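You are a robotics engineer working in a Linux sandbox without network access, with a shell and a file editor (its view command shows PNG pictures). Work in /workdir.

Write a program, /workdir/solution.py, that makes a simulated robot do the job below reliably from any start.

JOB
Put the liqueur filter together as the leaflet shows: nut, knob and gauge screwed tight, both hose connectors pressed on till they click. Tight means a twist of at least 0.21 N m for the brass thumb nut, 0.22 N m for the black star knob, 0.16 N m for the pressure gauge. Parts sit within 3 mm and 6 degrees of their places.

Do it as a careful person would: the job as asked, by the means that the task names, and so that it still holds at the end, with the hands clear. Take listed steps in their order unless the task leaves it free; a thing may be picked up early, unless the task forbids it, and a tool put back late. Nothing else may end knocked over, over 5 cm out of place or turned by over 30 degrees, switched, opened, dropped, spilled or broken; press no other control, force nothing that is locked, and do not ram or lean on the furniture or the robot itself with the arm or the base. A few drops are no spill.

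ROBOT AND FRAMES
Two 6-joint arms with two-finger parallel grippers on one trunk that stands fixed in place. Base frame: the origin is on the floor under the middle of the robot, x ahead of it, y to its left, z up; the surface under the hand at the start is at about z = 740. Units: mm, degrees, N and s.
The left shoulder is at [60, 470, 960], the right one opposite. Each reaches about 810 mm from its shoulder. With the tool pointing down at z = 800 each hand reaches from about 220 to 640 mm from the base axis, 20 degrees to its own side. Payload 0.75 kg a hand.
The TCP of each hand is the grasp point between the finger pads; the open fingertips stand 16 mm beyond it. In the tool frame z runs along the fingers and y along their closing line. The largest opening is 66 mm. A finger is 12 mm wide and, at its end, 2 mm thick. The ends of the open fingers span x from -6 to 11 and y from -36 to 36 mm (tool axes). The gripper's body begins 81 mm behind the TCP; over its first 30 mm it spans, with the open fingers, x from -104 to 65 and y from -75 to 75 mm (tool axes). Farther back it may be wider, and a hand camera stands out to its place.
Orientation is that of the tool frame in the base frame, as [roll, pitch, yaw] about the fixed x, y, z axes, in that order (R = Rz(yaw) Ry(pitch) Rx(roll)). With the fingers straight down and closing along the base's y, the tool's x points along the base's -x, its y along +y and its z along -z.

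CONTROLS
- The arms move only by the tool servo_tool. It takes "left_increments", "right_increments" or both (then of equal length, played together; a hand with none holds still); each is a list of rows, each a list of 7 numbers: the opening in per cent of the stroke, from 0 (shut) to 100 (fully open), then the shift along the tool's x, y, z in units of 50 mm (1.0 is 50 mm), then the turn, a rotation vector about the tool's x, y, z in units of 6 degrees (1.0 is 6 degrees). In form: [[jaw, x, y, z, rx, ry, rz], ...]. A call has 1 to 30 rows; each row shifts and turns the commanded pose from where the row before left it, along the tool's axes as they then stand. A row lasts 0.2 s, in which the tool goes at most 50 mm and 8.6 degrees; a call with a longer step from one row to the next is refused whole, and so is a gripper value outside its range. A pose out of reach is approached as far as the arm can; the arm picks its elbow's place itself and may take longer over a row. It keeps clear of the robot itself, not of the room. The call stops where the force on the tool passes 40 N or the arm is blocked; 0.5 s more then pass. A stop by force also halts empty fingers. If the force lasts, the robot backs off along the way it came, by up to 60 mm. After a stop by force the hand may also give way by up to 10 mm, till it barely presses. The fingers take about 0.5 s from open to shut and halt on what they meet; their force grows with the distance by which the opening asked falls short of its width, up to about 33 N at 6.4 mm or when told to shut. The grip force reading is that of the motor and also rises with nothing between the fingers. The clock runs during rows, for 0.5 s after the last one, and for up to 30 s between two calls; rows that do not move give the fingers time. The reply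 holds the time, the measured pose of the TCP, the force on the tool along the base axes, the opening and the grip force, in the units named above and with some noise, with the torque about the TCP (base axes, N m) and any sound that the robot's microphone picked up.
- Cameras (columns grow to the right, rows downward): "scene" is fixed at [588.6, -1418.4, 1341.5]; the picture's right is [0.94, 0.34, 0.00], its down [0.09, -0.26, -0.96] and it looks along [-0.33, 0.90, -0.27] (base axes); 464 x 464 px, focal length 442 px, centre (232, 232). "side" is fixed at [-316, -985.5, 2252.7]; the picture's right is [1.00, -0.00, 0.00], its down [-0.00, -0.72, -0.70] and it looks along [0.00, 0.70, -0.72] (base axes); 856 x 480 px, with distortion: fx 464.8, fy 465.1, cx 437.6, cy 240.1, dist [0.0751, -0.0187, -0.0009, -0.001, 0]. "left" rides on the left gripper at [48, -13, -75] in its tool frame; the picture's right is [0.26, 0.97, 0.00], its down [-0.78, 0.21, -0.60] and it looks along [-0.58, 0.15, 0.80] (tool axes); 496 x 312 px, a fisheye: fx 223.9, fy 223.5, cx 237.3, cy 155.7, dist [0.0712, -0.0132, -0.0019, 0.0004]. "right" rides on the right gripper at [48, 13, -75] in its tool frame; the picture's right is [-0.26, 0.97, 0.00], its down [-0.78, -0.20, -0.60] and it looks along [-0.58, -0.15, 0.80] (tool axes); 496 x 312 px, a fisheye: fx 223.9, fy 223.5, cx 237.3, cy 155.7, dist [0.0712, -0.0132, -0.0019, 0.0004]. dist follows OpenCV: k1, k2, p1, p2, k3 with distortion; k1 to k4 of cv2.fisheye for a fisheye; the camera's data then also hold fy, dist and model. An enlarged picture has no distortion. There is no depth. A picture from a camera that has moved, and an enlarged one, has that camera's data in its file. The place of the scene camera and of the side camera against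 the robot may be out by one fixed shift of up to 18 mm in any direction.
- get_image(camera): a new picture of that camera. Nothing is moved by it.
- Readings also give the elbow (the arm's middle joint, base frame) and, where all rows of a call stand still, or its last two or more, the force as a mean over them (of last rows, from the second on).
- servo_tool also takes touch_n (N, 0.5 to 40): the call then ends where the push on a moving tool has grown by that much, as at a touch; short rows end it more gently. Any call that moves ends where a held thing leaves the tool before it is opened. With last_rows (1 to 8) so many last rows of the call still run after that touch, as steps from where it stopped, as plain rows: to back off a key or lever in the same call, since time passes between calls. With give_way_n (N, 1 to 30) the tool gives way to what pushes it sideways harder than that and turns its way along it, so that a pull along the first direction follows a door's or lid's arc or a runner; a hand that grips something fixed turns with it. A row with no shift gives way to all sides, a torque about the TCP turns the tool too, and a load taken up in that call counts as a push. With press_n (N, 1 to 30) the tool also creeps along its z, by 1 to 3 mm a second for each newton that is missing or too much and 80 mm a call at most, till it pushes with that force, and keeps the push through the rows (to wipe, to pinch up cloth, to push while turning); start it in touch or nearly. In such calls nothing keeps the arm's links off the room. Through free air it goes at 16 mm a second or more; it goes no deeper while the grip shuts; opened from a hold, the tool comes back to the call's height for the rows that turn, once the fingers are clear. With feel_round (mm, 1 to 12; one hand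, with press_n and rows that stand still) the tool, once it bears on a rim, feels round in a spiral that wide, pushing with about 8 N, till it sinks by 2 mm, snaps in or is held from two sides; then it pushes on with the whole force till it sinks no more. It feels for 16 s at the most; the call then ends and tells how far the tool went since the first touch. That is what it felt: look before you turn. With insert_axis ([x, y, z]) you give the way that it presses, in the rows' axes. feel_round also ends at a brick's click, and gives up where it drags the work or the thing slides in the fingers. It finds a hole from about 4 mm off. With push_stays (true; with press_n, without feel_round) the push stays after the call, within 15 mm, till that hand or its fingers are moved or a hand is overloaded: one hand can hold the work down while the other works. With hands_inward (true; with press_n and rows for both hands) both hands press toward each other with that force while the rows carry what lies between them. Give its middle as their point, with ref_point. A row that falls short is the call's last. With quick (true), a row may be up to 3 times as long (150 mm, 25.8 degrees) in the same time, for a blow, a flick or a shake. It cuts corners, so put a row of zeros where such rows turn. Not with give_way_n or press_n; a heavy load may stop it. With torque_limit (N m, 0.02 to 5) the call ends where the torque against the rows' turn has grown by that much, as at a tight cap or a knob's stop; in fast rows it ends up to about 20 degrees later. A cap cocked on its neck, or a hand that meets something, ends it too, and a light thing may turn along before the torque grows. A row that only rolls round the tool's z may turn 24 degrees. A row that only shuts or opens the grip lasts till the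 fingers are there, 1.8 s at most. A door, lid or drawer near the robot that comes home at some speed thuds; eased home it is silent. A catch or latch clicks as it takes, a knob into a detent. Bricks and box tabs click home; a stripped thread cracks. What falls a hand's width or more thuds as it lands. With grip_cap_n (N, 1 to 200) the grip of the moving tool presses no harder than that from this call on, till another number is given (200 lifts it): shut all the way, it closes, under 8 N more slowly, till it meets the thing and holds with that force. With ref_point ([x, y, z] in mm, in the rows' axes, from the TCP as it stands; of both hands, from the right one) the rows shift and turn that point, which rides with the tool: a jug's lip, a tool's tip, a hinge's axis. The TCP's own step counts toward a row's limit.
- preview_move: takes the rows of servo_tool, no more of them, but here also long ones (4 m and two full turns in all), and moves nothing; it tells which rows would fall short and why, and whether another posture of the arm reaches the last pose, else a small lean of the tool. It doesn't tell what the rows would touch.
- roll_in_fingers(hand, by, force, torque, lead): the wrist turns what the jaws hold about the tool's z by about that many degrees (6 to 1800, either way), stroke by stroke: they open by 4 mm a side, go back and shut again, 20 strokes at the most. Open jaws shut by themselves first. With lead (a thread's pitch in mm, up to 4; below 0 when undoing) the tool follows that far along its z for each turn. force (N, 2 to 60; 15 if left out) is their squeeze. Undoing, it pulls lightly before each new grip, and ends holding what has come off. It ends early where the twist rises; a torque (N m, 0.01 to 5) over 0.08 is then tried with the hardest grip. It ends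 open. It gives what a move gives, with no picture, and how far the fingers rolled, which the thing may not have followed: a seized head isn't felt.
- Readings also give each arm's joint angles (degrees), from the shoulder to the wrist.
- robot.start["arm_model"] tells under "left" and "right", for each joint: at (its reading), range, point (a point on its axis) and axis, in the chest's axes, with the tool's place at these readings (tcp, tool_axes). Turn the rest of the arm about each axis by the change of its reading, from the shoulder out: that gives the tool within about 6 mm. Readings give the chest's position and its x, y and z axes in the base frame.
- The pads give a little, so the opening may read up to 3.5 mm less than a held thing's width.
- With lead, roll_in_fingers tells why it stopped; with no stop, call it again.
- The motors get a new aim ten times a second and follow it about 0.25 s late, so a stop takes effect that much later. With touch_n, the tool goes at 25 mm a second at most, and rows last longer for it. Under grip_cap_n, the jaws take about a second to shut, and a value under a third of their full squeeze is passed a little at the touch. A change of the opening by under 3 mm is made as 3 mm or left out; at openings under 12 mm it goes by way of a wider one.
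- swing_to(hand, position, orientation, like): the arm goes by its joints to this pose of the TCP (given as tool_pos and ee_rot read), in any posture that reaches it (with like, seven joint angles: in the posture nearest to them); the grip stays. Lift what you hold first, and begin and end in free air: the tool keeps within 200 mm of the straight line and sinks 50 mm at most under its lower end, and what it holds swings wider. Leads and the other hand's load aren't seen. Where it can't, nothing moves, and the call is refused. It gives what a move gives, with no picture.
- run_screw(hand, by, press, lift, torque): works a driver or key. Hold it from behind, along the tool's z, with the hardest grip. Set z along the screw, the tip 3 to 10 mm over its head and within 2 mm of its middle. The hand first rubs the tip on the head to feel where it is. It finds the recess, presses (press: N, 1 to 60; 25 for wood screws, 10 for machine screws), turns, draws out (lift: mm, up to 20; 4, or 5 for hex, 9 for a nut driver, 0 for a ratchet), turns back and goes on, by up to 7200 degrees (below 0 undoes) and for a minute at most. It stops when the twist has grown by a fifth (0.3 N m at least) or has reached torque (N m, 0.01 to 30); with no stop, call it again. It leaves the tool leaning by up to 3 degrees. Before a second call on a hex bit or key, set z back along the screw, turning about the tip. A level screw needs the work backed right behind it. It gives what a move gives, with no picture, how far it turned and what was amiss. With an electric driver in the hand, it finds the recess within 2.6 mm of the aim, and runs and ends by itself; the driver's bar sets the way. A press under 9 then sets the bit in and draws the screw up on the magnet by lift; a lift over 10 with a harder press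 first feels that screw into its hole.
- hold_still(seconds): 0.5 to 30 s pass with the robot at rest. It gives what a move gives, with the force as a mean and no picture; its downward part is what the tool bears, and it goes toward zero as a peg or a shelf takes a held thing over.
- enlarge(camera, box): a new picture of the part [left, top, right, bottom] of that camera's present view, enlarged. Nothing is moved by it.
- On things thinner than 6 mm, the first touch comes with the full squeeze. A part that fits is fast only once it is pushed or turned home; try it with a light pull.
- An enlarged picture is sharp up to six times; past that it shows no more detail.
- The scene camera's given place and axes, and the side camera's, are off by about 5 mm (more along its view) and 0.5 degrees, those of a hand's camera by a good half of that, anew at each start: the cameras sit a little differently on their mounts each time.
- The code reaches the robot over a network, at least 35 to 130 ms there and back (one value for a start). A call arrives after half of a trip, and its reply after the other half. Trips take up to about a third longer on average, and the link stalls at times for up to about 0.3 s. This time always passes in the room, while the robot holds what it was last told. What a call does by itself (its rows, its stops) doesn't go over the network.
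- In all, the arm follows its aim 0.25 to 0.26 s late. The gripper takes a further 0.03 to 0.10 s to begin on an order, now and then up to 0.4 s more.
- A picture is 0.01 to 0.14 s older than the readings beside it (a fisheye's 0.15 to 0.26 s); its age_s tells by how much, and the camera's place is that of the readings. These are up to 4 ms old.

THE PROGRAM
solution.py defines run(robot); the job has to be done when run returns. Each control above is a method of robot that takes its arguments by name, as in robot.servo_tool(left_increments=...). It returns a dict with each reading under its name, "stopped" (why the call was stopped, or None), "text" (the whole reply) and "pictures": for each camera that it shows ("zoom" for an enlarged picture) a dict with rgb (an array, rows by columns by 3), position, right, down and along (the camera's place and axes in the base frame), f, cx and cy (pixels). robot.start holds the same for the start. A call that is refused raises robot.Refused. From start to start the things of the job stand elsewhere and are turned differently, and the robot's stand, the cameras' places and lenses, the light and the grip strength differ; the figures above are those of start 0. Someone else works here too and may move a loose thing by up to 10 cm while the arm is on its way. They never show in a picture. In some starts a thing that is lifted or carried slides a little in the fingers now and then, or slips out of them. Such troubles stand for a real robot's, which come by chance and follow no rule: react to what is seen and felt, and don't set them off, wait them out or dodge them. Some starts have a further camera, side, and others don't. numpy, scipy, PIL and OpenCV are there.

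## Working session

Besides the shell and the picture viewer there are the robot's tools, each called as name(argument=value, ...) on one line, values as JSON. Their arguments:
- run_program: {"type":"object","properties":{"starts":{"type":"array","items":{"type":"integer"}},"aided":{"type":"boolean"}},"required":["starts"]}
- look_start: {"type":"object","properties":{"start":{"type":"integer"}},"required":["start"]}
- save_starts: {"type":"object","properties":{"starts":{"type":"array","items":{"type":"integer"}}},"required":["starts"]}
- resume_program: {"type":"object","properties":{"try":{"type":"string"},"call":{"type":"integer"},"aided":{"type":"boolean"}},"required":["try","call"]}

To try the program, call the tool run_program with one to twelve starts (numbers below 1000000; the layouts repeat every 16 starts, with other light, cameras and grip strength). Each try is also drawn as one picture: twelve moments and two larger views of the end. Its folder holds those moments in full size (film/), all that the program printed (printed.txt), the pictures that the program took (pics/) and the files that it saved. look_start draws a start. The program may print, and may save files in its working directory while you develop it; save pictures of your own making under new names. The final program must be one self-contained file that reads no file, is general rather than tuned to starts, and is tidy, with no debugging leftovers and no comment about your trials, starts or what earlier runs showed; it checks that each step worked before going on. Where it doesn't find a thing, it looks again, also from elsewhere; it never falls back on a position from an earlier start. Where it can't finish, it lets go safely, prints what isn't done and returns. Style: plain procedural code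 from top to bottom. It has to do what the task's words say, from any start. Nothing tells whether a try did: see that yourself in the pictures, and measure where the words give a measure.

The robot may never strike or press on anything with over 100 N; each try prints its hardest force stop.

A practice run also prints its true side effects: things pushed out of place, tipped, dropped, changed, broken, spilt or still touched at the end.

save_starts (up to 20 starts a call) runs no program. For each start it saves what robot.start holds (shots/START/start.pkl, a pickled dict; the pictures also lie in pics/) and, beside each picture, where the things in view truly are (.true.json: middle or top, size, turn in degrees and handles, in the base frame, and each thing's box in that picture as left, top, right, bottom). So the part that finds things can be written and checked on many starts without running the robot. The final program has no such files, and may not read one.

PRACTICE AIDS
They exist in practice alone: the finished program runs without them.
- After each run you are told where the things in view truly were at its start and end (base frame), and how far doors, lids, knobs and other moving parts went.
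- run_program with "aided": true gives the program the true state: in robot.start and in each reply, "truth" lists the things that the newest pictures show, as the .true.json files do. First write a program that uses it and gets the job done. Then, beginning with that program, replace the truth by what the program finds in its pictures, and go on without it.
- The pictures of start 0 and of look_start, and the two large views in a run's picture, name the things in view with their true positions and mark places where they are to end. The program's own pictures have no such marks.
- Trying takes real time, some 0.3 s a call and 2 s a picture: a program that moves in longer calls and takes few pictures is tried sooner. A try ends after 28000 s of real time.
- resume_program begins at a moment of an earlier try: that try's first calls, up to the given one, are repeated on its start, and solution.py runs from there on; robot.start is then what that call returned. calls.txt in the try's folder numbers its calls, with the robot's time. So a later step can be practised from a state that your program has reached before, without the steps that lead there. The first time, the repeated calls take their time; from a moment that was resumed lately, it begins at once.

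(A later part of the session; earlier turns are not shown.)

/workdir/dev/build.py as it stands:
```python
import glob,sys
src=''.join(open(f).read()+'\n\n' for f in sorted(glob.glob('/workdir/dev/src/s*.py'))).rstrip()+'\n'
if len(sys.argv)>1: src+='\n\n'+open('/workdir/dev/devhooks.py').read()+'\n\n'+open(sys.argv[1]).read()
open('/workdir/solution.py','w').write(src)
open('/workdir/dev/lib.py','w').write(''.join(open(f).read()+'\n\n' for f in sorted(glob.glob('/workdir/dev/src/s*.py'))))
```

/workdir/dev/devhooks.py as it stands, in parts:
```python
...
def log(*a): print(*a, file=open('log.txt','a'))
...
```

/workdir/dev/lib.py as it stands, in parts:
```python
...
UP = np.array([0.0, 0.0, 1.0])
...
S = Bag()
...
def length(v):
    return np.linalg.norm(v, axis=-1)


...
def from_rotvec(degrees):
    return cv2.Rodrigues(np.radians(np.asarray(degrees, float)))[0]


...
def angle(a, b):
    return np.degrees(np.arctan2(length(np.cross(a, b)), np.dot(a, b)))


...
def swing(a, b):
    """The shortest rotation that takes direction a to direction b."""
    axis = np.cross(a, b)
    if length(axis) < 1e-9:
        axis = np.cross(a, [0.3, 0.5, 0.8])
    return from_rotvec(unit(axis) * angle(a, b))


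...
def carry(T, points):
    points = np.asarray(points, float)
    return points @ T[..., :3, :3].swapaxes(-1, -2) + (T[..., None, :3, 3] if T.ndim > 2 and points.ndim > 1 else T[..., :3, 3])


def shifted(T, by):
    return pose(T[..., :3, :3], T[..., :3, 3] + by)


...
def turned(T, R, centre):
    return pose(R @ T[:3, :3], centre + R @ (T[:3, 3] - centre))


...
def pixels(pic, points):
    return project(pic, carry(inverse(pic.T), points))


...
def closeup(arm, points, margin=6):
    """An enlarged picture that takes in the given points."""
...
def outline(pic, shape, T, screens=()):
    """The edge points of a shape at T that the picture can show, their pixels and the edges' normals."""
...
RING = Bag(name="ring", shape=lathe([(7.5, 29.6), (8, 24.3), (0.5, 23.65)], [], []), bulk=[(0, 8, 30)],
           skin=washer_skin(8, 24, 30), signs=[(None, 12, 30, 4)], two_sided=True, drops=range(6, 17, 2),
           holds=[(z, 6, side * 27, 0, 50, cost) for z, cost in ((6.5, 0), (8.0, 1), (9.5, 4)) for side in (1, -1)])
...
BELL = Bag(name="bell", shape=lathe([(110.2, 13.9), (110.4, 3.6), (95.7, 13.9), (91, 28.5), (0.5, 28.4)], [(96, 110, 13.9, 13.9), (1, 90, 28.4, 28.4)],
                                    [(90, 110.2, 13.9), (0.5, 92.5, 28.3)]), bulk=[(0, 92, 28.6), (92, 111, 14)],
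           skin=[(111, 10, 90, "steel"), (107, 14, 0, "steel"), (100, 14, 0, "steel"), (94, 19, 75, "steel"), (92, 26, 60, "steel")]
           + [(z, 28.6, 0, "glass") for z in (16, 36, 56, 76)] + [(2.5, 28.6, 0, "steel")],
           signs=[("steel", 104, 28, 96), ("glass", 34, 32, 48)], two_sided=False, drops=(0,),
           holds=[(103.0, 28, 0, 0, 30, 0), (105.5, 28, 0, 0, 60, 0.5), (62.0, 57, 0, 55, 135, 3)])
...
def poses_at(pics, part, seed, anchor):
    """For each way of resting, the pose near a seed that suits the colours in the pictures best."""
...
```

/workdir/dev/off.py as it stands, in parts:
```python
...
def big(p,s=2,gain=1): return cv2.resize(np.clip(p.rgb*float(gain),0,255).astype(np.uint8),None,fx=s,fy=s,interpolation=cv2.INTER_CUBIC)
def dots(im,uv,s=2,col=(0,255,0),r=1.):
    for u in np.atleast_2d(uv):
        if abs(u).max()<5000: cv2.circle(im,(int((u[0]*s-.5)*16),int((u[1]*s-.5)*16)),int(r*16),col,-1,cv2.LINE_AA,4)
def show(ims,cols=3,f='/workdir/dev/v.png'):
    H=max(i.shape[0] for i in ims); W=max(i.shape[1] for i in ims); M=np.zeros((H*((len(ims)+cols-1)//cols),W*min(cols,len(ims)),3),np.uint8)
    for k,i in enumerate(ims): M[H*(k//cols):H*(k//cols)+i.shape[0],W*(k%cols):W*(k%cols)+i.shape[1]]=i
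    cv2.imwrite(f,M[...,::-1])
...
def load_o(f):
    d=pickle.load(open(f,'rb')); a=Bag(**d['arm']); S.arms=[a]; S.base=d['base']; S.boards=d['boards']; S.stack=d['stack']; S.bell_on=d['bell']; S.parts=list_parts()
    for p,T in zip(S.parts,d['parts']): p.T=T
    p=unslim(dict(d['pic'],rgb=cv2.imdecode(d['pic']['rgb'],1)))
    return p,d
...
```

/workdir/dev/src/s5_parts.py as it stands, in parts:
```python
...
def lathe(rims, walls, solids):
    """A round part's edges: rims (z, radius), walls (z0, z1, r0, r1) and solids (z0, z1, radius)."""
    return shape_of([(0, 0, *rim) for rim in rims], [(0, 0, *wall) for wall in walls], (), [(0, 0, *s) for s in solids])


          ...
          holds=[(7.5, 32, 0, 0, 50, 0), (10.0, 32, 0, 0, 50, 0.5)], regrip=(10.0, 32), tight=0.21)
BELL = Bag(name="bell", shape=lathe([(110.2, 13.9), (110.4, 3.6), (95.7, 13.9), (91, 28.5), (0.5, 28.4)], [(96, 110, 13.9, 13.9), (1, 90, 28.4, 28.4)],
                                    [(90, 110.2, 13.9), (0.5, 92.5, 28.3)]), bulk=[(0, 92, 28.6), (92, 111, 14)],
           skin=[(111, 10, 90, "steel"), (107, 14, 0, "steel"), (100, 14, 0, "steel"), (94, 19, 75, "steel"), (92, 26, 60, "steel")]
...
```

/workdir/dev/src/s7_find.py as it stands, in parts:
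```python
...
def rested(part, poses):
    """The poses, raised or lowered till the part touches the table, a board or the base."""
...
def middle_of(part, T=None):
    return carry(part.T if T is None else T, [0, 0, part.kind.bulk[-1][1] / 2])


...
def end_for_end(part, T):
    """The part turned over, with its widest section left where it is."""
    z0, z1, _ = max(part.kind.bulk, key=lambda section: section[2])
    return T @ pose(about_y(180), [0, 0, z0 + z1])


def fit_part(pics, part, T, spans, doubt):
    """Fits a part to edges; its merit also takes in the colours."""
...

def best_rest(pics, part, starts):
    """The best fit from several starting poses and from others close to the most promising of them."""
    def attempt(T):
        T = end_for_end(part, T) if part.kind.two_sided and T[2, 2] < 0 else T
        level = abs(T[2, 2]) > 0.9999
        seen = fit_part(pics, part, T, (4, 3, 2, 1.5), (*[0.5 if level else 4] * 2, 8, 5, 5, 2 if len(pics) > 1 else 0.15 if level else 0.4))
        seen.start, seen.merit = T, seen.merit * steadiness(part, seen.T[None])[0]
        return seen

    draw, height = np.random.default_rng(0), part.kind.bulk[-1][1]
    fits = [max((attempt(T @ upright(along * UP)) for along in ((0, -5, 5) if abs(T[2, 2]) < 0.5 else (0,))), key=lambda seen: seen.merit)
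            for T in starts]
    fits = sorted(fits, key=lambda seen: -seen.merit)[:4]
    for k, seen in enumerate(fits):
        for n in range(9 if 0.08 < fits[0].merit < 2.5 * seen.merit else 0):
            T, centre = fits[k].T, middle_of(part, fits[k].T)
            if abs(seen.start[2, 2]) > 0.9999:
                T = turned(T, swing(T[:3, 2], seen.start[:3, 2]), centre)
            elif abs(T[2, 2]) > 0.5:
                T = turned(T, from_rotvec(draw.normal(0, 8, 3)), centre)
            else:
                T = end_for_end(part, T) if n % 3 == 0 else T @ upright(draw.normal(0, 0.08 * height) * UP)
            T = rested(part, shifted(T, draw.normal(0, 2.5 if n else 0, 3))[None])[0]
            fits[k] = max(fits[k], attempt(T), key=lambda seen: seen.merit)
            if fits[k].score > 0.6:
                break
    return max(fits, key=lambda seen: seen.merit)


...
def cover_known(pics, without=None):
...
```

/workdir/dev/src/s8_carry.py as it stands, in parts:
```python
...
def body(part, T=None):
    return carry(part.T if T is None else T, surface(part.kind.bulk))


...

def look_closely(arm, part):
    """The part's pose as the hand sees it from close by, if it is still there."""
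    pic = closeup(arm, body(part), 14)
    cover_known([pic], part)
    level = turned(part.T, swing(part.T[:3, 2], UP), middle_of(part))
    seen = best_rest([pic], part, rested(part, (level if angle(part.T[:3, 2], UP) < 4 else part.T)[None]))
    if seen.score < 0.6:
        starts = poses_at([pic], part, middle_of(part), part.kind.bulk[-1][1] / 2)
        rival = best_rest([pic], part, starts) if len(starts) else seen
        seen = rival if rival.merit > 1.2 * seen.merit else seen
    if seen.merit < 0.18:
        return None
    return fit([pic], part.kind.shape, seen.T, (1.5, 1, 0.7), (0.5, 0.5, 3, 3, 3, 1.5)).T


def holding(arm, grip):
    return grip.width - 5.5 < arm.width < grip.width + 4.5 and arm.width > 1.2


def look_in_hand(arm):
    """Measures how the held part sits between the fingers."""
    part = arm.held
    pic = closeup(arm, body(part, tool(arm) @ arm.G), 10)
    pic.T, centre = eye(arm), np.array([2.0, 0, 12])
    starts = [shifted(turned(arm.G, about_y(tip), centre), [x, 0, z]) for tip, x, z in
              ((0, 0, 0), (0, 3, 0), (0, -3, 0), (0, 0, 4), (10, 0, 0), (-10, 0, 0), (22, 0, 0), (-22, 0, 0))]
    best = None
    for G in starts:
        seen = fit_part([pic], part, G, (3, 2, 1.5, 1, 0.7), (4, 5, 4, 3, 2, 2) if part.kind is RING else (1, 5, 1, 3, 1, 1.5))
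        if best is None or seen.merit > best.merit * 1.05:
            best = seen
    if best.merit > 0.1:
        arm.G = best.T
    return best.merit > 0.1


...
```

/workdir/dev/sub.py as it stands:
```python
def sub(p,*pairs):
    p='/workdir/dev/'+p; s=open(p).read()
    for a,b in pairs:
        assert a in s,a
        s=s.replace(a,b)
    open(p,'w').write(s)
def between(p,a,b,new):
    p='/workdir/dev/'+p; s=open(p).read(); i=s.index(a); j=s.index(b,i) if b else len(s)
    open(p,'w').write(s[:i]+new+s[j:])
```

View /workdir/dev/v.png

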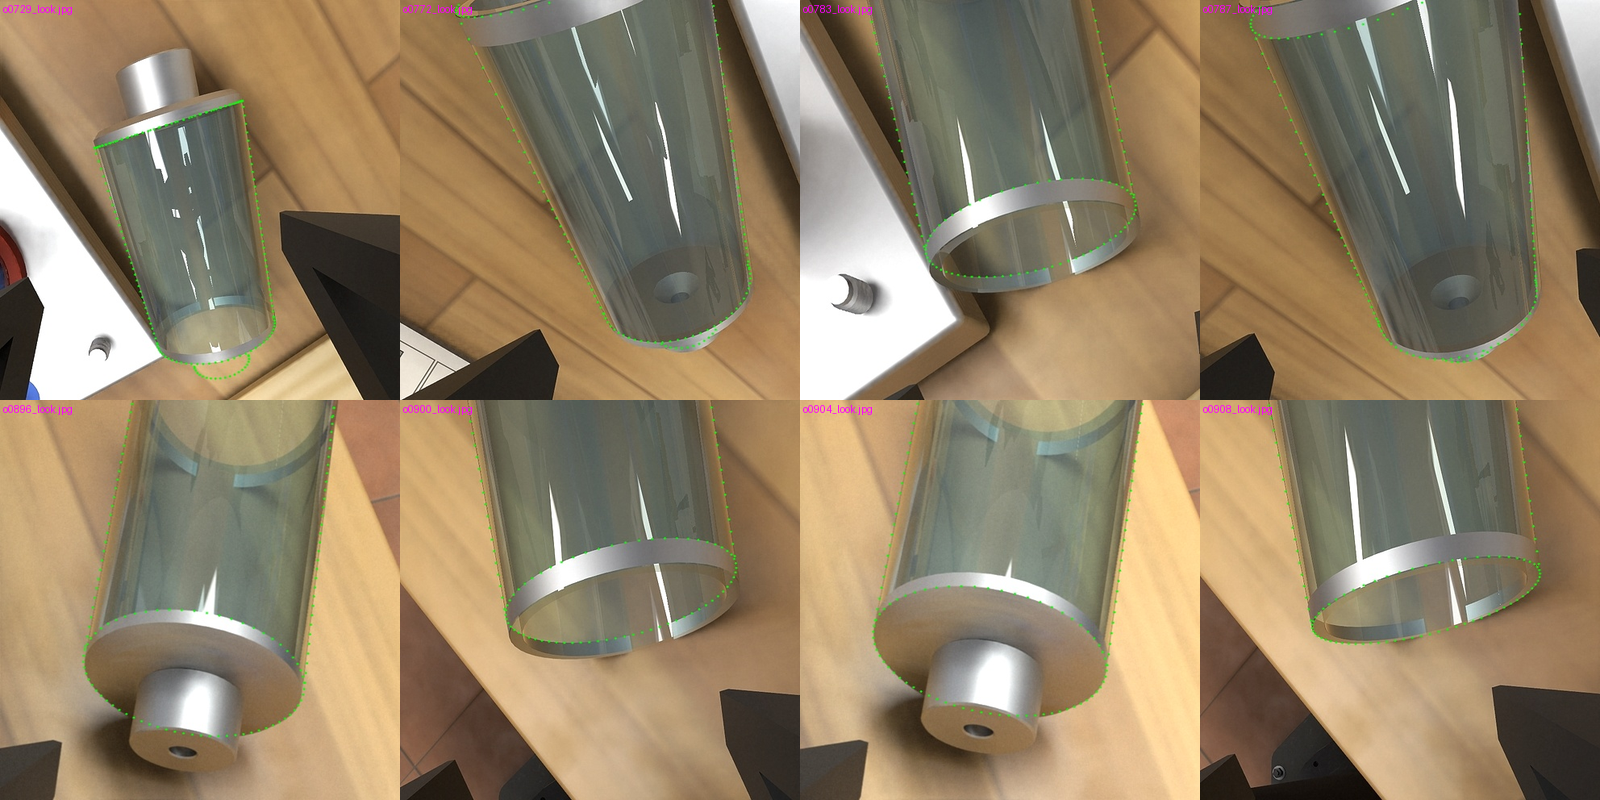

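```bash
cd /workdir/dev && cat > e1.py <<'E'
from sub import *
sub('src/s5_parts.py',
('''BELL = Bag(name="bell", shape=lathe([(110.2, 13.9), (110.4, 3.6), (95.7, 13.9), (91, 28.5), (0.5, 28.4)], [(96, 110, 13.9, 13.9), (1, 90, 28.4, 28.4)],
                                    [(90, 110.2, 13.9), (0.5, 92.5, 28.3)]), bulk=[(0, 92, 28.6), (92, 111, 14)],''',
'''BELL = Bag(name="bell", shape=lathe([(110.5, 14), (110.55, 3.6), (95.3, 14), (92.95, 28.55), (90, 28.6), (4.5, 28.65), (0, 28.5)],
                                    [(96, 110, 14, 14), (5, 89, 28.5, 28.5)], [(90, 110.5, 14), (90, 92.95, 28.55)]),
           bulk=[(0, 93, 28.6), (93, 111, 14)],'''))
sub('src/s7_find.py',
('''def best_rest(pics, part, starts):''','''def polish(pics, part, seen, doubt, tries=16):
    """Shakes a fit out of a match with the wrong one of two close edges."""
    draw = np.random.default_rng(0)
    for _ in range(tries):
        jolt = draw.normal(0, np.minimum(doubt, [2, 2, 2, 1.3, 1.3, 1.3]))
        start = shifted(turned(seen.T, from_rotvec(jolt[:3]), middle_of(part, seen.T)), jolt[3:])
        rival = fit_part(pics, part, start, (1.5, 1, 0.7, 0.7), doubt)
        seen = rival if rival.score > seen.score + 0.02 else seen
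    return seen


def best_rest(pics, part, starts):'''))
E
python3 e1.py; python3 build.py; cat > h9.py <<'E'
from off import *
import pickle,glob,lib,time
from multiprocessing import Pool
def job(f):
    p,d=load_o(f); part=S.parts[9]
    t=[t for t in d['truth'] if t['name']==part.name]
    if not t or part.T is None or abs(part.T[2,2])>.5: return None
    u=pixels(p,np.array(t[0]['centre']))
    if length(np.array(t[0]['centre'])-p.T[:3,3])>200: return None
    lib.closeup=lambda *a:p
    out=f'{f[18:28]}'
    T0=part.T
    for flip in (0,1):
        part.T=end_for_end(part,T0) if flip else T0
        cover_known([p],part)
        seen=best_rest([p],part,rested(part,part.T[None]))
        e=middle_of(part,seen.T)-t[0]['centre']
        out+=f' | s{seen.score:.2f} n{seen.count} c{seen.colour:.2f} m{seen.merit:.2f} e{e.round()} ax{seen.T[:2,2].round(1)}'
    return out
if __name__=='__main__':
    fs=[f for s in (52,54,59,62) for f in sorted(glob.glob(f'../runs/029_start{s}/o*_look.p')) if {52:690,54:548,59:657,62:500}[s]<int(f[-11:-7])<{52:1080,54:560,59:690,62:640}[s]]
    fs=[f for k,f in enumerate(fs) if '52/' not in f or k<16 or k%5==0]
    for r in Pool(8).imap(job,fs):
        if r: print(r)
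E
nproc; time python3 h9.py
```

```text
2
2/o0720_lo | s0.35 n202 c0.49 m0.14 e[-12. -14.   1.] ax[-0.5 -0.9] | s0.51 n219 c0.47 m0.22 e[-2.  4. -1.] ax[0.4 0.9]
2/o0729_lo | s0.31 n336 c0.34 m0.14 e[-1.  8.  3.] ax[0.5 0.9] | s0.31 n343 c0.37 m0.15 e[-2.  4.  1.] ax[0.4 0.9]
2/o0732_lo | s0.24 n203 c0.18 m0.06 e[ -9. -13.   1.] ax[-0.5 -0.9] | s0.67 n161 c0.39 m0.20 e[-0.  3.  1.] ax[0.4 0.9]
2/o0772_lo | s0.50 n214 c0.45 m0.21 e[-2.  4. -1.] ax[0.4 0.9] | s0.52 n214 c0.45 m0.22 e[-2.  4. -1.] ax[0.4 0.9]
2/o0774_lo | s0.37 n206 c0.39 m0.12 e[-2.  2. -1.] ax[0.4 0.9] | s0.32 n207 c0.49 m0.13 e[-11. -15.  -1.] ax[-0.4 -0.9]
2/o0783_lo | s0.68 n176 c0.42 m0.23 e[-0.  4.  0.] ax[0.4 0.9] | s0.66 n176 c0.42 m0.22 e[-0.  4.  0.] ax[0.4 0.9]
2/o0787_lo | s0.44 n195 c0.42 m0.16 e[-2.  4. -1.] ax[0.4 0.9] | s0.48 n197 c0.45 m0.18 e[-2.  4. -1.] ax[0.4 0.9]
2/o0789_lo | s0.37 n207 c0.35 m0.09 e[ 0.  5. -1.] ax[0.4 0.9] | s0.44 n206 c0.39 m0.15 e[-0.  7. -3.] ax[0.5 0.9]
2/o0830_lo | s0.42 n174 c0.38 m0.13 e[2. 7. 0.] ax[0.4 0.9] | s0.46 n202 c0.48 m0.15 e[-2. -0. -0.] ax[0.4 0.9]
2/o0834_lo | s0.53 n185 c0.43 m0.18 e[-2.  4. -1.] ax[0.4 0.9] | s0.49 n185 c0.43 m0.17 e[-1.  4. -1.] ax[0.4 0.9]
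2/o0836_lo | s0.38 n216 c0.34 m0.09 e[ 0.  6. -0.] ax[0.4 0.9] | s0.41 n177 c0.40 m0.13 e[-1.  4. -2.] ax[0.5 0.9]
2/o0877_lo | s0.48 n221 c0.45 m0.21 e[-2.  4. -1.] ax[0.4 0.9] | s0.39 n219 c0.42 m0.16 e[-3.  4. -0.] ax[0.4 0.9]
2/o0879_lo | s0.37 n207 c0.43 m0.13 e[-2.  3. -1.] ax[0.4 0.9] | s0.41 n227 c0.37 m0.14 e[-0.  6. -2.] ax[0.4 0.9]
2/o0896_lo | s0.65 n296 c0.30 m0.31 e[-1.  4. -0.] ax[0.5 0.9] | s0.51 n225 c0.39 m0.21 e[-11. -13.  -1.] ax[-0.5 -0.9]
2/o0900_lo | s0.74 n165 c0.47 m0.24 e[-2.  1.  0.] ax[0.5 0.9] | s0.74 n165 c0.46 m0.24 e[-2.  1.  0.] ax[0.5 0.9]
2/o0904_lo | s0.60 n266 c0.30 m0.25 e[-2.  4. -0.] ax[0.5 0.9] | s0.63 n266 c0.31 m0.27 e[-2.  4. -1.] ax[0.5 0.9]
2/o0929_lo | s0.75 n177 c0.50 m0.27 e[-2.  2.  0.] ax[0.5 0.9] | s0.72 n177 c0.51 m0.26 e[-1.  1.  1.] ax[0.5 0.9]
2/o0949_lo | s0.60 n262 c0.29 m0.25 e[-1.  3. -0.] ax[0.5 0.9] | s0.65 n263 c0.30 m0.27 e[-1.  3. -0.] ax[0.5 0.9]
2/o0982_lo | s0.73 n162 c0.48 m0.24 e[-2.  1.  0.] ax[0.5 0.9] | s0.73 n162 c0.47 m0.24 e[-2.  1.  0.] ax[0.5 0.9]
2/o1007_lo | s0.60 n277 c0.33 m0.27 e[-2.  3. -0.] ax[0.5 0.9] | s0.64 n277 c0.33 m0.29 e[-2.  3. -0.] ax[0.5 0.9]
2/o1027_lo | s0.26 n198 c0.27 m0.06 e[ -9. -11.   1.] ax[-0.5 -0.8] | s0.74 n158 c0.45 m0.23 e[-2.  1.  0.] ax[0.5 0.9]
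4/o0549_lo | s0.67 n371 c0.33 m0.39 e[-4. -2. -0.] ax[-0.9 -0.4] | s0.67 n372 c0.34 m0.39 e[-4. -2. -0.] ax[-0.9 -0.4]
4/o0555_lo | s0.65 n371 c0.33 m0.37 e[-4. -2. -0.] ax[-0.9 -0.4] | s0.65 n371 c0.33 m0.37 e[-4. -2. -0.] ax[-0.9 -0.4]
4/o0557_lo | s0.59 n355 c0.41 m0.38 e[-4. -2.  0.] ax[-0.9 -0.4] | s0.59 n355 c0.41 m0.38 e[-4. -2.  0.] ax[-0.9 -0.4]
9/o0660_lo | s0.46 n322 c0.45 m0.29 e[ 1.  3. -3.] ax[0.5 0.9] | s0.42 n322 c0.43 m0.26 e[ 2.  3. -1.] ax[0.4 0.9]
9/o0662_lo | s0.39 n319 c0.44 m0.24 e[ 1.  3. -3.] ax[0.4 0.9] | s0.38 n319 c0.44 m0.24 e[ 1.  3. -3.] ax[0.4 0.9]
9/o0682_lo | s0.60 n318 c0.28 m0.29 e[ 5.  1. -2.] ax[ 0.5 -0.9] | s0.39 n242 c0.30 m0.15 e[-3. 16. -2.] ax[-0.5  0.9]
9/o0684_lo | s0.50 n284 c0.21 m0.19 e[ 5. -1. -2.] ax[ 0.5 -0.9] | s0.39 n218 c0.30 m0.13 e[-4. 15. -2.] ax[-0.5  0.9]
2/o0507_lo | s0.34 n321 c0.45 m0.16 e[ 3. -4.  1.] ax[0.5 0.9] | s0.15 n328 c0.38 m0.07 e[ -4. -14.   3.] ax[-0.5 -0.8]
2/o0509_lo | s0.35 n320 c0.49 m0.20 e[ 4. -3. -1.] ax[0.5 0.9] | s0.41 n322 c0.49 m0.27 e[ 4. -3. -1.] ax[0.5 0.9]
2/o0524_lo | s0.15 n272 c0.25 m0.06 e[ 1. -5.  0.] ax[ 0.5 -0.9] | s0.22 n209 c0.35 m0.08 e[-5.  8.  1.] ax[-0.5  0.9]
2/o0532_lo | s0.55 n277 c0.24 m0.22 e[ 3. -3. -1.] ax[ 0.5 -0.9] | s0.52 n215 c0.25 m0.16 e[-6. 12. -2.] ax[-0.5  0.9]
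2/o0534_lo | s0.43 n261 c0.23 m0.15 e[ 2. -4.  1.] ax[ 0.5 -0.9] | s0.42 n261 c0.22 m0.14 e[ 2. -4.  1.] ax[ 0.5 -0.9]
2/o0582_lo | s0.53 n281 c0.24 m0.21 e[ 3. -4. -0.] ax[ 0.5 -0.9] | s0.38 n287 c0.21 m0.14 e[ 3. -5.  0.] ax[ 0.5 -0.9]
2/o0584_lo | s0.41 n261 c0.23 m0.14 e[ 2. -5.  2.] ax[ 0.5 -0.9] | s0.42 n263 c0.23 m0.15 e[ 2. -5.  2.] ax[ 0.5 -0.9]
2/o0588_lo | s0.26 n212 c0.37 m0.07 e[-2.  4. -1.] ax[-0.5  0.9] | s0.68 n175 c0.34 m0.20 e[ 2. -4.  0.] ax[ 0.5 -0.9]
2/o0592_lo | s0.51 n271 c0.22 m0.19 e[ 3. -4.  0.] ax[ 0.5 -0.9] | s0.54 n273 c0.23 m0.20 e[ 3. -4. -1.] ax[ 0.5 -0.9]
2/o0594_lo | s0.38 n258 c0.24 m0.13 e[ 2. -5.  2.] ax[ 0.5 -0.9] | s0.44 n263 c0.20 m0.15 e[ 3. -4.  0.] ax[ 0.5 -0.9]
2/o0602_lo | s0.56 n287 c0.23 m0.22 e[ 3. -3. -1.] ax[ 0.5 -0.9] | s0.52 n286 c0.23 m0.21 e[ 3. -3. -0.] ax[ 0.5 -0.9]
2/o0604_lo | s0.42 n261 c0.23 m0.14 e[ 2. -4.  1.] ax[ 0.5 -0.9] | s0.42 n261 c0.23 m0.14 e[ 2. -4.  1.] ax[ 0.5 -0.9]
2/o0612_lo | s0.50 n278 c0.22 m0.19 e[ 3. -3. -1.] ax[ 0.5 -0.9] | s0.53 n281 c0.23 m0.21 e[ 3. -4. -1.] ax[ 0.5 -0.9]
2/o0614_lo | s0.43 n265 c0.23 m0.15 e[ 3. -3.  1.] ax[ 0.5 -0.9] | s0.40 n210 c0.37 m0.15 e[-5. 11. -1.] ax[-0.5  0.9]
2/o0629_lo | s0.59 n268 c0.22 m0.22 e[ 3. -4. -0.] ax[ 0.5 -0.9] | s0.37 n265 c0.30 m0.16 e[ 2. -2. -1.] ax[ 0.5 -0.9]
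2/o0631_lo | s0.56 n262 c0.22 m0.20 e[ 3. -3. -1.] ax[ 0.5 -0.9] | s0.49 n205 c0.28 m0.15 e[-6. 12. -2.] ax[-0.5  0.9]
real	0m4.932s
user	0m9.246s
sys	0m0.285s
```

```bash
cd /workdir/dev && cat > e2.py <<'E'
from sub import *
between('src/s8_carry.py','def look_closely','def holding','''def look_closely(arm, part):
    """The part's pose as the hand sees it from close by, if it is still there."""
    def sharpened(starts):
        doubt = (0.5, 0.5, 3, 3, 3, 1.5)
        return polish([pic], part, fit_part([pic], part, best_rest([pic], part, starts).T, (1.5, 1, 0.7), doubt), doubt)

    pic = closeup(arm, body(part), 14)
    cover_known([pic], part)
    level = turned(part.T, swing(part.T[:3, 2], UP), middle_of(part))
    seen = sharpened(rested(part, (level if angle(part.T[:3, 2], UP) < 4 else part.T)[None]))
    others = [rested(part, end_for_end(part, part.T)[None])] if abs(part.T[2, 2]) < 0.5 else []
    if seen.score < 0.6:
        others.append(poses_at([pic], part, middle_of(part), part.kind.bulk[-1][1] / 2))
    for starts in others:
        rival = sharpened(starts) if len(starts) else seen
        seen = rival if rival.merit > 1.2 * seen.merit else seen
    return seen.T if seen.merit > 0.18 or seen.merit > 0.1 and seen.score > 0.42 else None


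''')
sub('src/s8_carry.py',('''    best = None
    for G in starts:
        seen = fit_part([pic], part, G, (3, 2, 1.5, 1, 0.7), (4, 5, 4, 3, 2, 2) if part.kind is RING else (1, 5, 1, 3, 1, 1.5))
        if best is None or seen.merit > best.merit * 1.05:
            best = seen
''','''    best, doubt = None, (4, 5, 4, 3, 2, 2) if part.kind is RING else (1, 5, 1, 3, 1, 1.5)
    for G in starts:
        seen = fit_part([pic], part, G, (3, 2, 1.5, 1, 0.7), doubt)
        if best is None or seen.merit > best.merit * 1.05:
            best = seen
    best = polish([pic], part, best, doubt)
'''))
E
cat sub.py; python3 e2.py; python3 build.py; cat > h9.py <<'E'
from off import *
import pickle,glob,lib,time,re
from multiprocessing import Pool
def names(s):
    return [re.match(r'LOOK (.*?) m\d',l)[1] for l in open(f'../runs/029_start{s}/log.txt') if l.startswith('LOOK')]
def job(a):
    f,name=a
    p,d=load_o(f); c=[q for q in S.parts if q.name==name and q.T is not None]
    part=min(c,key=lambda q:length(middle_of(q)-carry(p.tool,[0,0,50])))
    t=[t for t in d['truth'] if t['name']==part.name]
    lib.closeup=lambda *a:p
    last=[]; f0=lib.polish
    def pol(*a): r=f0(*a); last.append(r); return r
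    lib.polish=pol; T=look_closely(p.arm,part); lib.polish=f0
    b=max(last,key=lambda r:r.merit)
    def e(T):
        if T is None or not t: return None
        u=min(t,key=lambda u:length(u['centre']-middle_of(part,T))); return np.r_[middle_of(part,T)-u['centre'],angle(T[:3,2],UP)-u['tilt']]
    return f[17:25],name,p.arm.name,e(d['T']),e(T),b.score,b.merit,t and min(length(u['centre']-middle_of(part)) for u in t)
if __name__=='__main__':
    J=[a for s in (49,50,51,52,53,54,56,57,58,59,61,62) for a in zip(sorted(glob.glob(f'../runs/029_start{s}/o*_look.p')),names(s))]
    R=Pool(2).map(job,J); pickle.dump(R,open('look.pkl','wb'))
    for f,name,arm,e0,e1,s,m,far in R:
        if e0 is None or e1 is None or length(e0[:3]-e1[:3])>1.5 or abs(e0[3]-e1[3])>2: print(f,name[:14],arm[0],None if e0 is None else e0.round(),None if e1 is None else e1.round(),f's{s:.2f} m{m:.2f}',far and round(far))
    print(len(R))
E
time python3 h9.py
```

```text
def sub(p,*pairs):
    p='/workdir/dev/'+p; s=open(p).read()
    for a,b in pairs:
        assert a in s,a
        s=s.replace(a,b)
    open(p,'w').write(s)
def between(p,a,b,new):
    p='/workdir/dev/'+p; s=open(p).read(); i=s.index(a); j=s.index(b,i) if b else len(s)
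    open(p,'w').write(s[:i]+new+s[j:])
49/o0223 yellow filter  l None None s0.12 m0.05 61
50/o0306 blue spacer di l [-0. -0.  1.  1.] [-0. -1. -1.  1.] s0.71 m0.51 1
50/o0477 clear filter b r [-2. -1.  0.  0.] [-0. -2. -1.  0.] s0.67 m0.42 1
50/o0876 red hose conne r [-1. -2. -2.  4.] [-1. -2. -3.  2.] s0.69 m0.39 2
50/o0932 blue hose conn r [-1. -0. -1.  2.] [-1. -0. -2. -0.] s0.83 m0.50 2
51/o1212 red hose conne r [ 7.  4. -1.  3.] [ 7.  4. -1.  1.] s0.76 m0.49 8
52/o0629 clear filter b r None [-1.  5. -2.  0.] s0.58 m0.23 16
52/o0669 clear filter b r None [-2.  5. -2.  1.] s0.47 m0.20 6
52/o0679 clear filter b r None None s0.31 m0.16 6
52/o0720 clear filter b r None [-1.  4. -2.  1.] s0.49 m0.22 6
52/o0729 clear filter b r [-10. -14.  -2.   2.] [-2.  4. -3. -0.] s0.46 m0.33 6
52/o0732 clear filter b r None [-0.  4. -1.  0.] s0.62 m0.19 17
52/o0774 clear filter b r [-10. -13.  -2.   1.] [-1.  4. -2.  1.] s0.55 m0.22 4
52/o0783 clear filter b r [ 1.  8. -1.  0.] [-1.  4. -1.  0.] s0.59 m0.20 17
52/o0787 clear filter b r [ 1.  7. -3.  3.] [-1.  5. -2.  1.] s0.58 m0.23 9
52/o0789 clear filter b r None None s0.41 m0.16 8
52/o0834 clear filter b r [ 1.  7. -3.  3.] [-1.  5. -2.  0.] s0.62 m0.21 9
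52/o0836 clear filter b r None [-1.  4. -3.  3.] s0.46 m0.15 8
52/o0879 clear filter b r [-1.  4. -2.  2.] None s0.42 m0.17 5
52/o0896 clear filter b l [-10. -12.  -1.   3.] [-2.  3. -1. -0.] s0.60 m0.29 2
52/o0900 clear filter b r [ 0.  5. -0.  0.] [-2.  2. -0.  0.] s0.59 m0.20 16
52/o0904 clear filter b l [-10. -12.  -0.  -0.] [-2.  3. -1. -0.] s0.61 m0.27 5
52/o0912 clear filter b l [-10. -12.  -0.  -0.] [-2.  3. -1. -0.] s0.61 m0.29 3
52/o0920 clear filter b l [-10. -12.  -0.  -0.] [-2.  3. -1. -0.] s0.61 m0.29 3
52/o0933 clear filter b l [-10. -12.  -1.   0.] [-2.  3. -1. -0.] s0.60 m0.28 2
52/o0941 clear filter b l [-10. -11.  -0.   0.] [-2.  4. -1. -0.] s0.60 m0.26 3
52/o0949 clear filter b l [-10. -12.  -2.   3.] [-2.  3. -1. -0.] s0.61 m0.25 3
52/o0953 clear filter b r [ 0.  5. -0.  0.] [-2.  2. -0.  0.] s0.58 m0.19 16
52/o0962 clear filter b l [-10. -12.  -2.   3.] [-2.  3. -1. -0.] s0.60 m0.25 5
52/o0966 clear filter b r None [-2.  2. -0.  0.] s0.59 m0.20 16
52/o0978 clear filter b l [-10. -12.  -1.   0.] [-2.  3. -1. -0.] s0.62 m0.26 3
52/o0982 clear filter b r [ 0.  5. -0.  0.] [-2.  2. -0.  0.] s0.57 m0.19 15
52/o0986 clear filter b l [-10. -12.  -0.  -0.] [-2.  3. -1. -0.] s0.61 m0.28 5
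52/o0990 clear filter b r [-0.  5. -0.  0.] [-2.  1.  0.  0.] s0.53 m0.17 16
52/o0994 clear filter b l [-10. -13.  -2.   3.] [-2.  3. -1.  0.] s0.62 m0.28 5
52/o1003 clear filter b r [ 0.  5. -0.  0.] [-2.  2. -1.  0.] s0.63 m0.24 16
52/o1007 clear filter b l [-10. -12.  -1.   0.] [-2.  3. -1. -0.] s0.61 m0.29 5
52/o1011 clear filter b r [ 0.  5. -0.  0.] [-2.  2. -0.  0.] s0.56 m0.18 16
52/o1015 clear filter b l [-10. -11.  -0.   0.] [-2.  4. -1. -0.] s0.62 m0.28 5
52/o1019 clear filter b r [ 0.  6. -1.  0.] [-1.  1.  1. -0.] s0.54 m0.17 15
52/o1023 clear filter b l [-10. -12.  -2.   3.] [-2.  3. -1. -0.] s0.62 m0.26 6
52/o1027 clear filter b r None [-2.  2. -0.  0.] s0.59 m0.18 16
52/o1496 red hose conne r [ 1.  3. -3.  5.] [ 1.  3. -3.  1.] s0.76 m0.56 4
52/o1549 blue hose conn r [ 1.  2. -3.  5.] [ 2.  2. -2.  1.] s0.74 m0.56 3
54/o0549 clear filter b r [13.  5.  0. -1.] [-4. -2. -0. -0.] s0.59 m0.34 5
56/o0205 blue spacer di l None None s0.02 m0.00 65
56/o0215 blue spacer di l [-7.  4. -3.  5.] [-7.  4. -4.  0.] s0.85 m0.41 9
56/o0251 yellow filter  l [-8.  4. -2.  4.] [-8.  4. -2.  0.] s0.79 m0.41 8
56/o1035 red hose conne r [-7.  1. -2.  4.] [-7.  1. -2.  1.] s0.76 m0.53 7
56/o1087 blue hose conn r [-6.  2. -2.  4.] [-6.  2. -2.  2.] s0.79 m0.57 6
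57/o0199 blue spacer di l [ 2.  2. -3. -3.] [ 2.  2. -3.  2.] s0.67 m0.49 3
57/o0795 red hose conne r [ 2. -0. -3.  4.] [ 2. -0. -2.  1.] s0.79 m0.56 3
58/o0514 clear filter b r [-4. -1. -0.  1.] [-3. -1. -1.  0.] s0.63 m0.38 4
58/o1282 blue hose conn r [-4.  1. -1.  2.] [-4.  1. -1.  0.] s0.80 m0.65 4
59/o0660 clear filter b r [ 1.  2. -2.  1.] [ 1.  3. -4. -0.] s0.58 m0.38 4
59/o0662 clear filter b r [ 1.  3. -2.  2.] [ 1.  2. -4. -0.] s0.58 m0.35 3
59/o0684 clear filter b r [ 5.  0. -3.  3.] [-4. 16. -5.  0.] s0.46 m0.21 6
59/o1070 pressure gauge r None None s0.16 m0.11 140
59/o1110 pressure gauge r [ 1.  2. -2.  0.] [ 0.  1. -1. -0.] s0.67 m0.38 6
59/o1112 pressure gauge r [ 1.  1. -2.  1.] [ 0.  1. -1. -0.] s0.71 m0.36 3
59/o1267 red hose conne r [ 2.  1. -3.  6.] [ 2.  1. -3.  2.] s0.80 m0.62 3
59/o1399 red hose conne l [ 3. -1. -5. 10.] [ 2.  1. -2.  9.] s0.66 m0.45 8
59/o1404 red hose conne l [ 3. -5. -7. 16.] [ 2. -2. -4. 17.] s0.52 m0.30 9
59/o1436 red hose conne l [ 1.  3. -6.  9.] [  3. -12.  -6.  -6.] s0.40 m0.30 10
59/o1450 red hose conne l [ 1.  7. -6.  6.] [ 1.  3. -1. -2.] s0.75 m0.56 9
59/o1453 red hose conne l [ 1.  8. -6.  7.] [ 1.  4. -1.  2.] s0.81 m0.57 10
59/o1455 red hose conne l [ 1.  5. -7. -9.] [ 1.  3. -7. 17.] s0.47 m0.30 10
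59/o1461 red hose conne l [ 3. -6. -6.  6.] [ 4. -7. -7.  5.] s0.53 m0.37 9
59/o1463 red hose conne l [ 2. -3. -5.  9.] [ 2.  2. -1.  9.] s0.57 m0.31 9
59/o1524 blue hose conn r [ 2.  0. -1.  4.] [ 2.  0. -2.  1.] s0.75 m0.41 2
61/o0322 blue spacer di l [-2. -4. -3.  4.] [-2. -5. -4.  0.] s0.81 m0.57 5
61/o0324 blue spacer di l [-2. -4. -2.  3.] [-2. -5. -3.  1.] s0.76 m0.53 6
61/o0840 red hose conne r [-7. -4. -1.  5.] [-7. -4. -2.  2.] s0.68 m0.54 8
61/o0842 red hose conne r [-7. -4. -1.  4.] [-7. -4. -2.  1.] s0.70 m0.49 9
61/o0894 blue hose conn r [-6. -4. -3.  5.] [-6. -4. -3.  3.] s0.73 m0.59 8
62/o0507 clear filter b r [ 3. -4.  0.  3.] [ 4. -4. -2.  0.] s0.48 m0.29 6
62/o0509 clear filter b r [ 4. -4. -1.  2.] [ 3. -4. -3. -0.] s0.57 m0.37 5
62/o0524 clear filter b r None [-4.  9. -1. -1.] s0.46 m0.16 5
62/o0534 clear filter b r None None s0.31 m0.11 5
62/o0584 clear filter b r [-6. 12. -3.  3.] None s0.30 m0.11 5
62/o0588 clear filter b r [ 5. -8. -1.  0.] [ 3. -4. -1.  1.] s0.59 m0.17 14
62/o0592 clear filter b r [ 3. -3. -2.  2.] [ 3. -3. -2.  0.] s0.63 m0.24 9
62/o0594 clear filter b r None None s0.41 m0.15 5
62/o0604 clear filter b r None None s0.42 m0.16 5
62/o0612 clear filter b r [ 3. -3. -2.  2.] [ 3. -3. -3.  0.] s0.63 m0.24 4
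62/o0614 clear filter b r None [ 3. -3. -1.  1.] s0.56 m0.21 5
62/o0629 clear filter b r [ 3. -4. -1. -0.] [ 3. -3. -2.  0.] s0.64 m0.22 4
62/o0631 clear filter b r [ 3. -4. -1.  0.] None s0.42 m0.16 5
62/o1057 blue hose conn r [ 3. -4. -1.  5.] [ 3. -4. -2.  1.] s0.75 m0.50 5
439
real	0m54.529s
user	1m43.486s
sys	0m0.905s
```

```bash
cd /workdir/dev && cat > h10.py <<'E'
from off import *
import lib
ims=[]
for f in sys.argv[1:]:
    p,d=load_o(f'../runs/029_start{f}_look.p'); part=S.parts[9]; lib.closeup=lambda *a:p
    last=[]; f0=lib.polish
    def pol(*a): r=f0(*a); last.append(r); return r
    lib.polish=pol; T=look_closely(p.arm,part); lib.polish=f0
    print(f,[(round(r.score,2),round(r.merit,2),round(r.colour,2)) for r in last])
    b=last[0]; im=big(p,1.2,1.15); dots(im,outline(p,BELL.shape,b.T)[1],1.2); ims.append(im)
show(ims)
E
python3 h10.py 62/o0534 62/o0584 62/o0631 52/o0879 59/o0684 52/o0679
```

```text
62/o0534 [(0.31, np.float64(0.11), 0.23), (0.28, np.float64(0.1), 0.22), (0.14, np.float64(0.06), 0.38)]
62/o0584 [(0.3, np.float64(0.11), 0.24), (0.29, np.float64(0.11), 0.25), (0.15, np.float64(0.06), 0.24)]
62/o0631 [(0.42, np.float64(0.16), 0.26), (0.47, np.float64(0.16), 0.33), (0.1, np.float64(0.05), 0.41)]
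52/o0879 [(0.36, np.float64(0.14), 0.43), (0.32, np.float64(0.13), 0.36), (0.42, np.float64(0.17), 0.44)]
59/o0684 [(0.38, np.float64(0.14), 0.21), (0.46, np.float64(0.21), 0.48), (0.47, np.float64(0.19), 0.22)]
52/o0679 [(0.27, np.float64(0.11), 0.42), (0.29, np.float64(0.14), 0.47), (0.31, np.float64(0.16), 0.49)]
```

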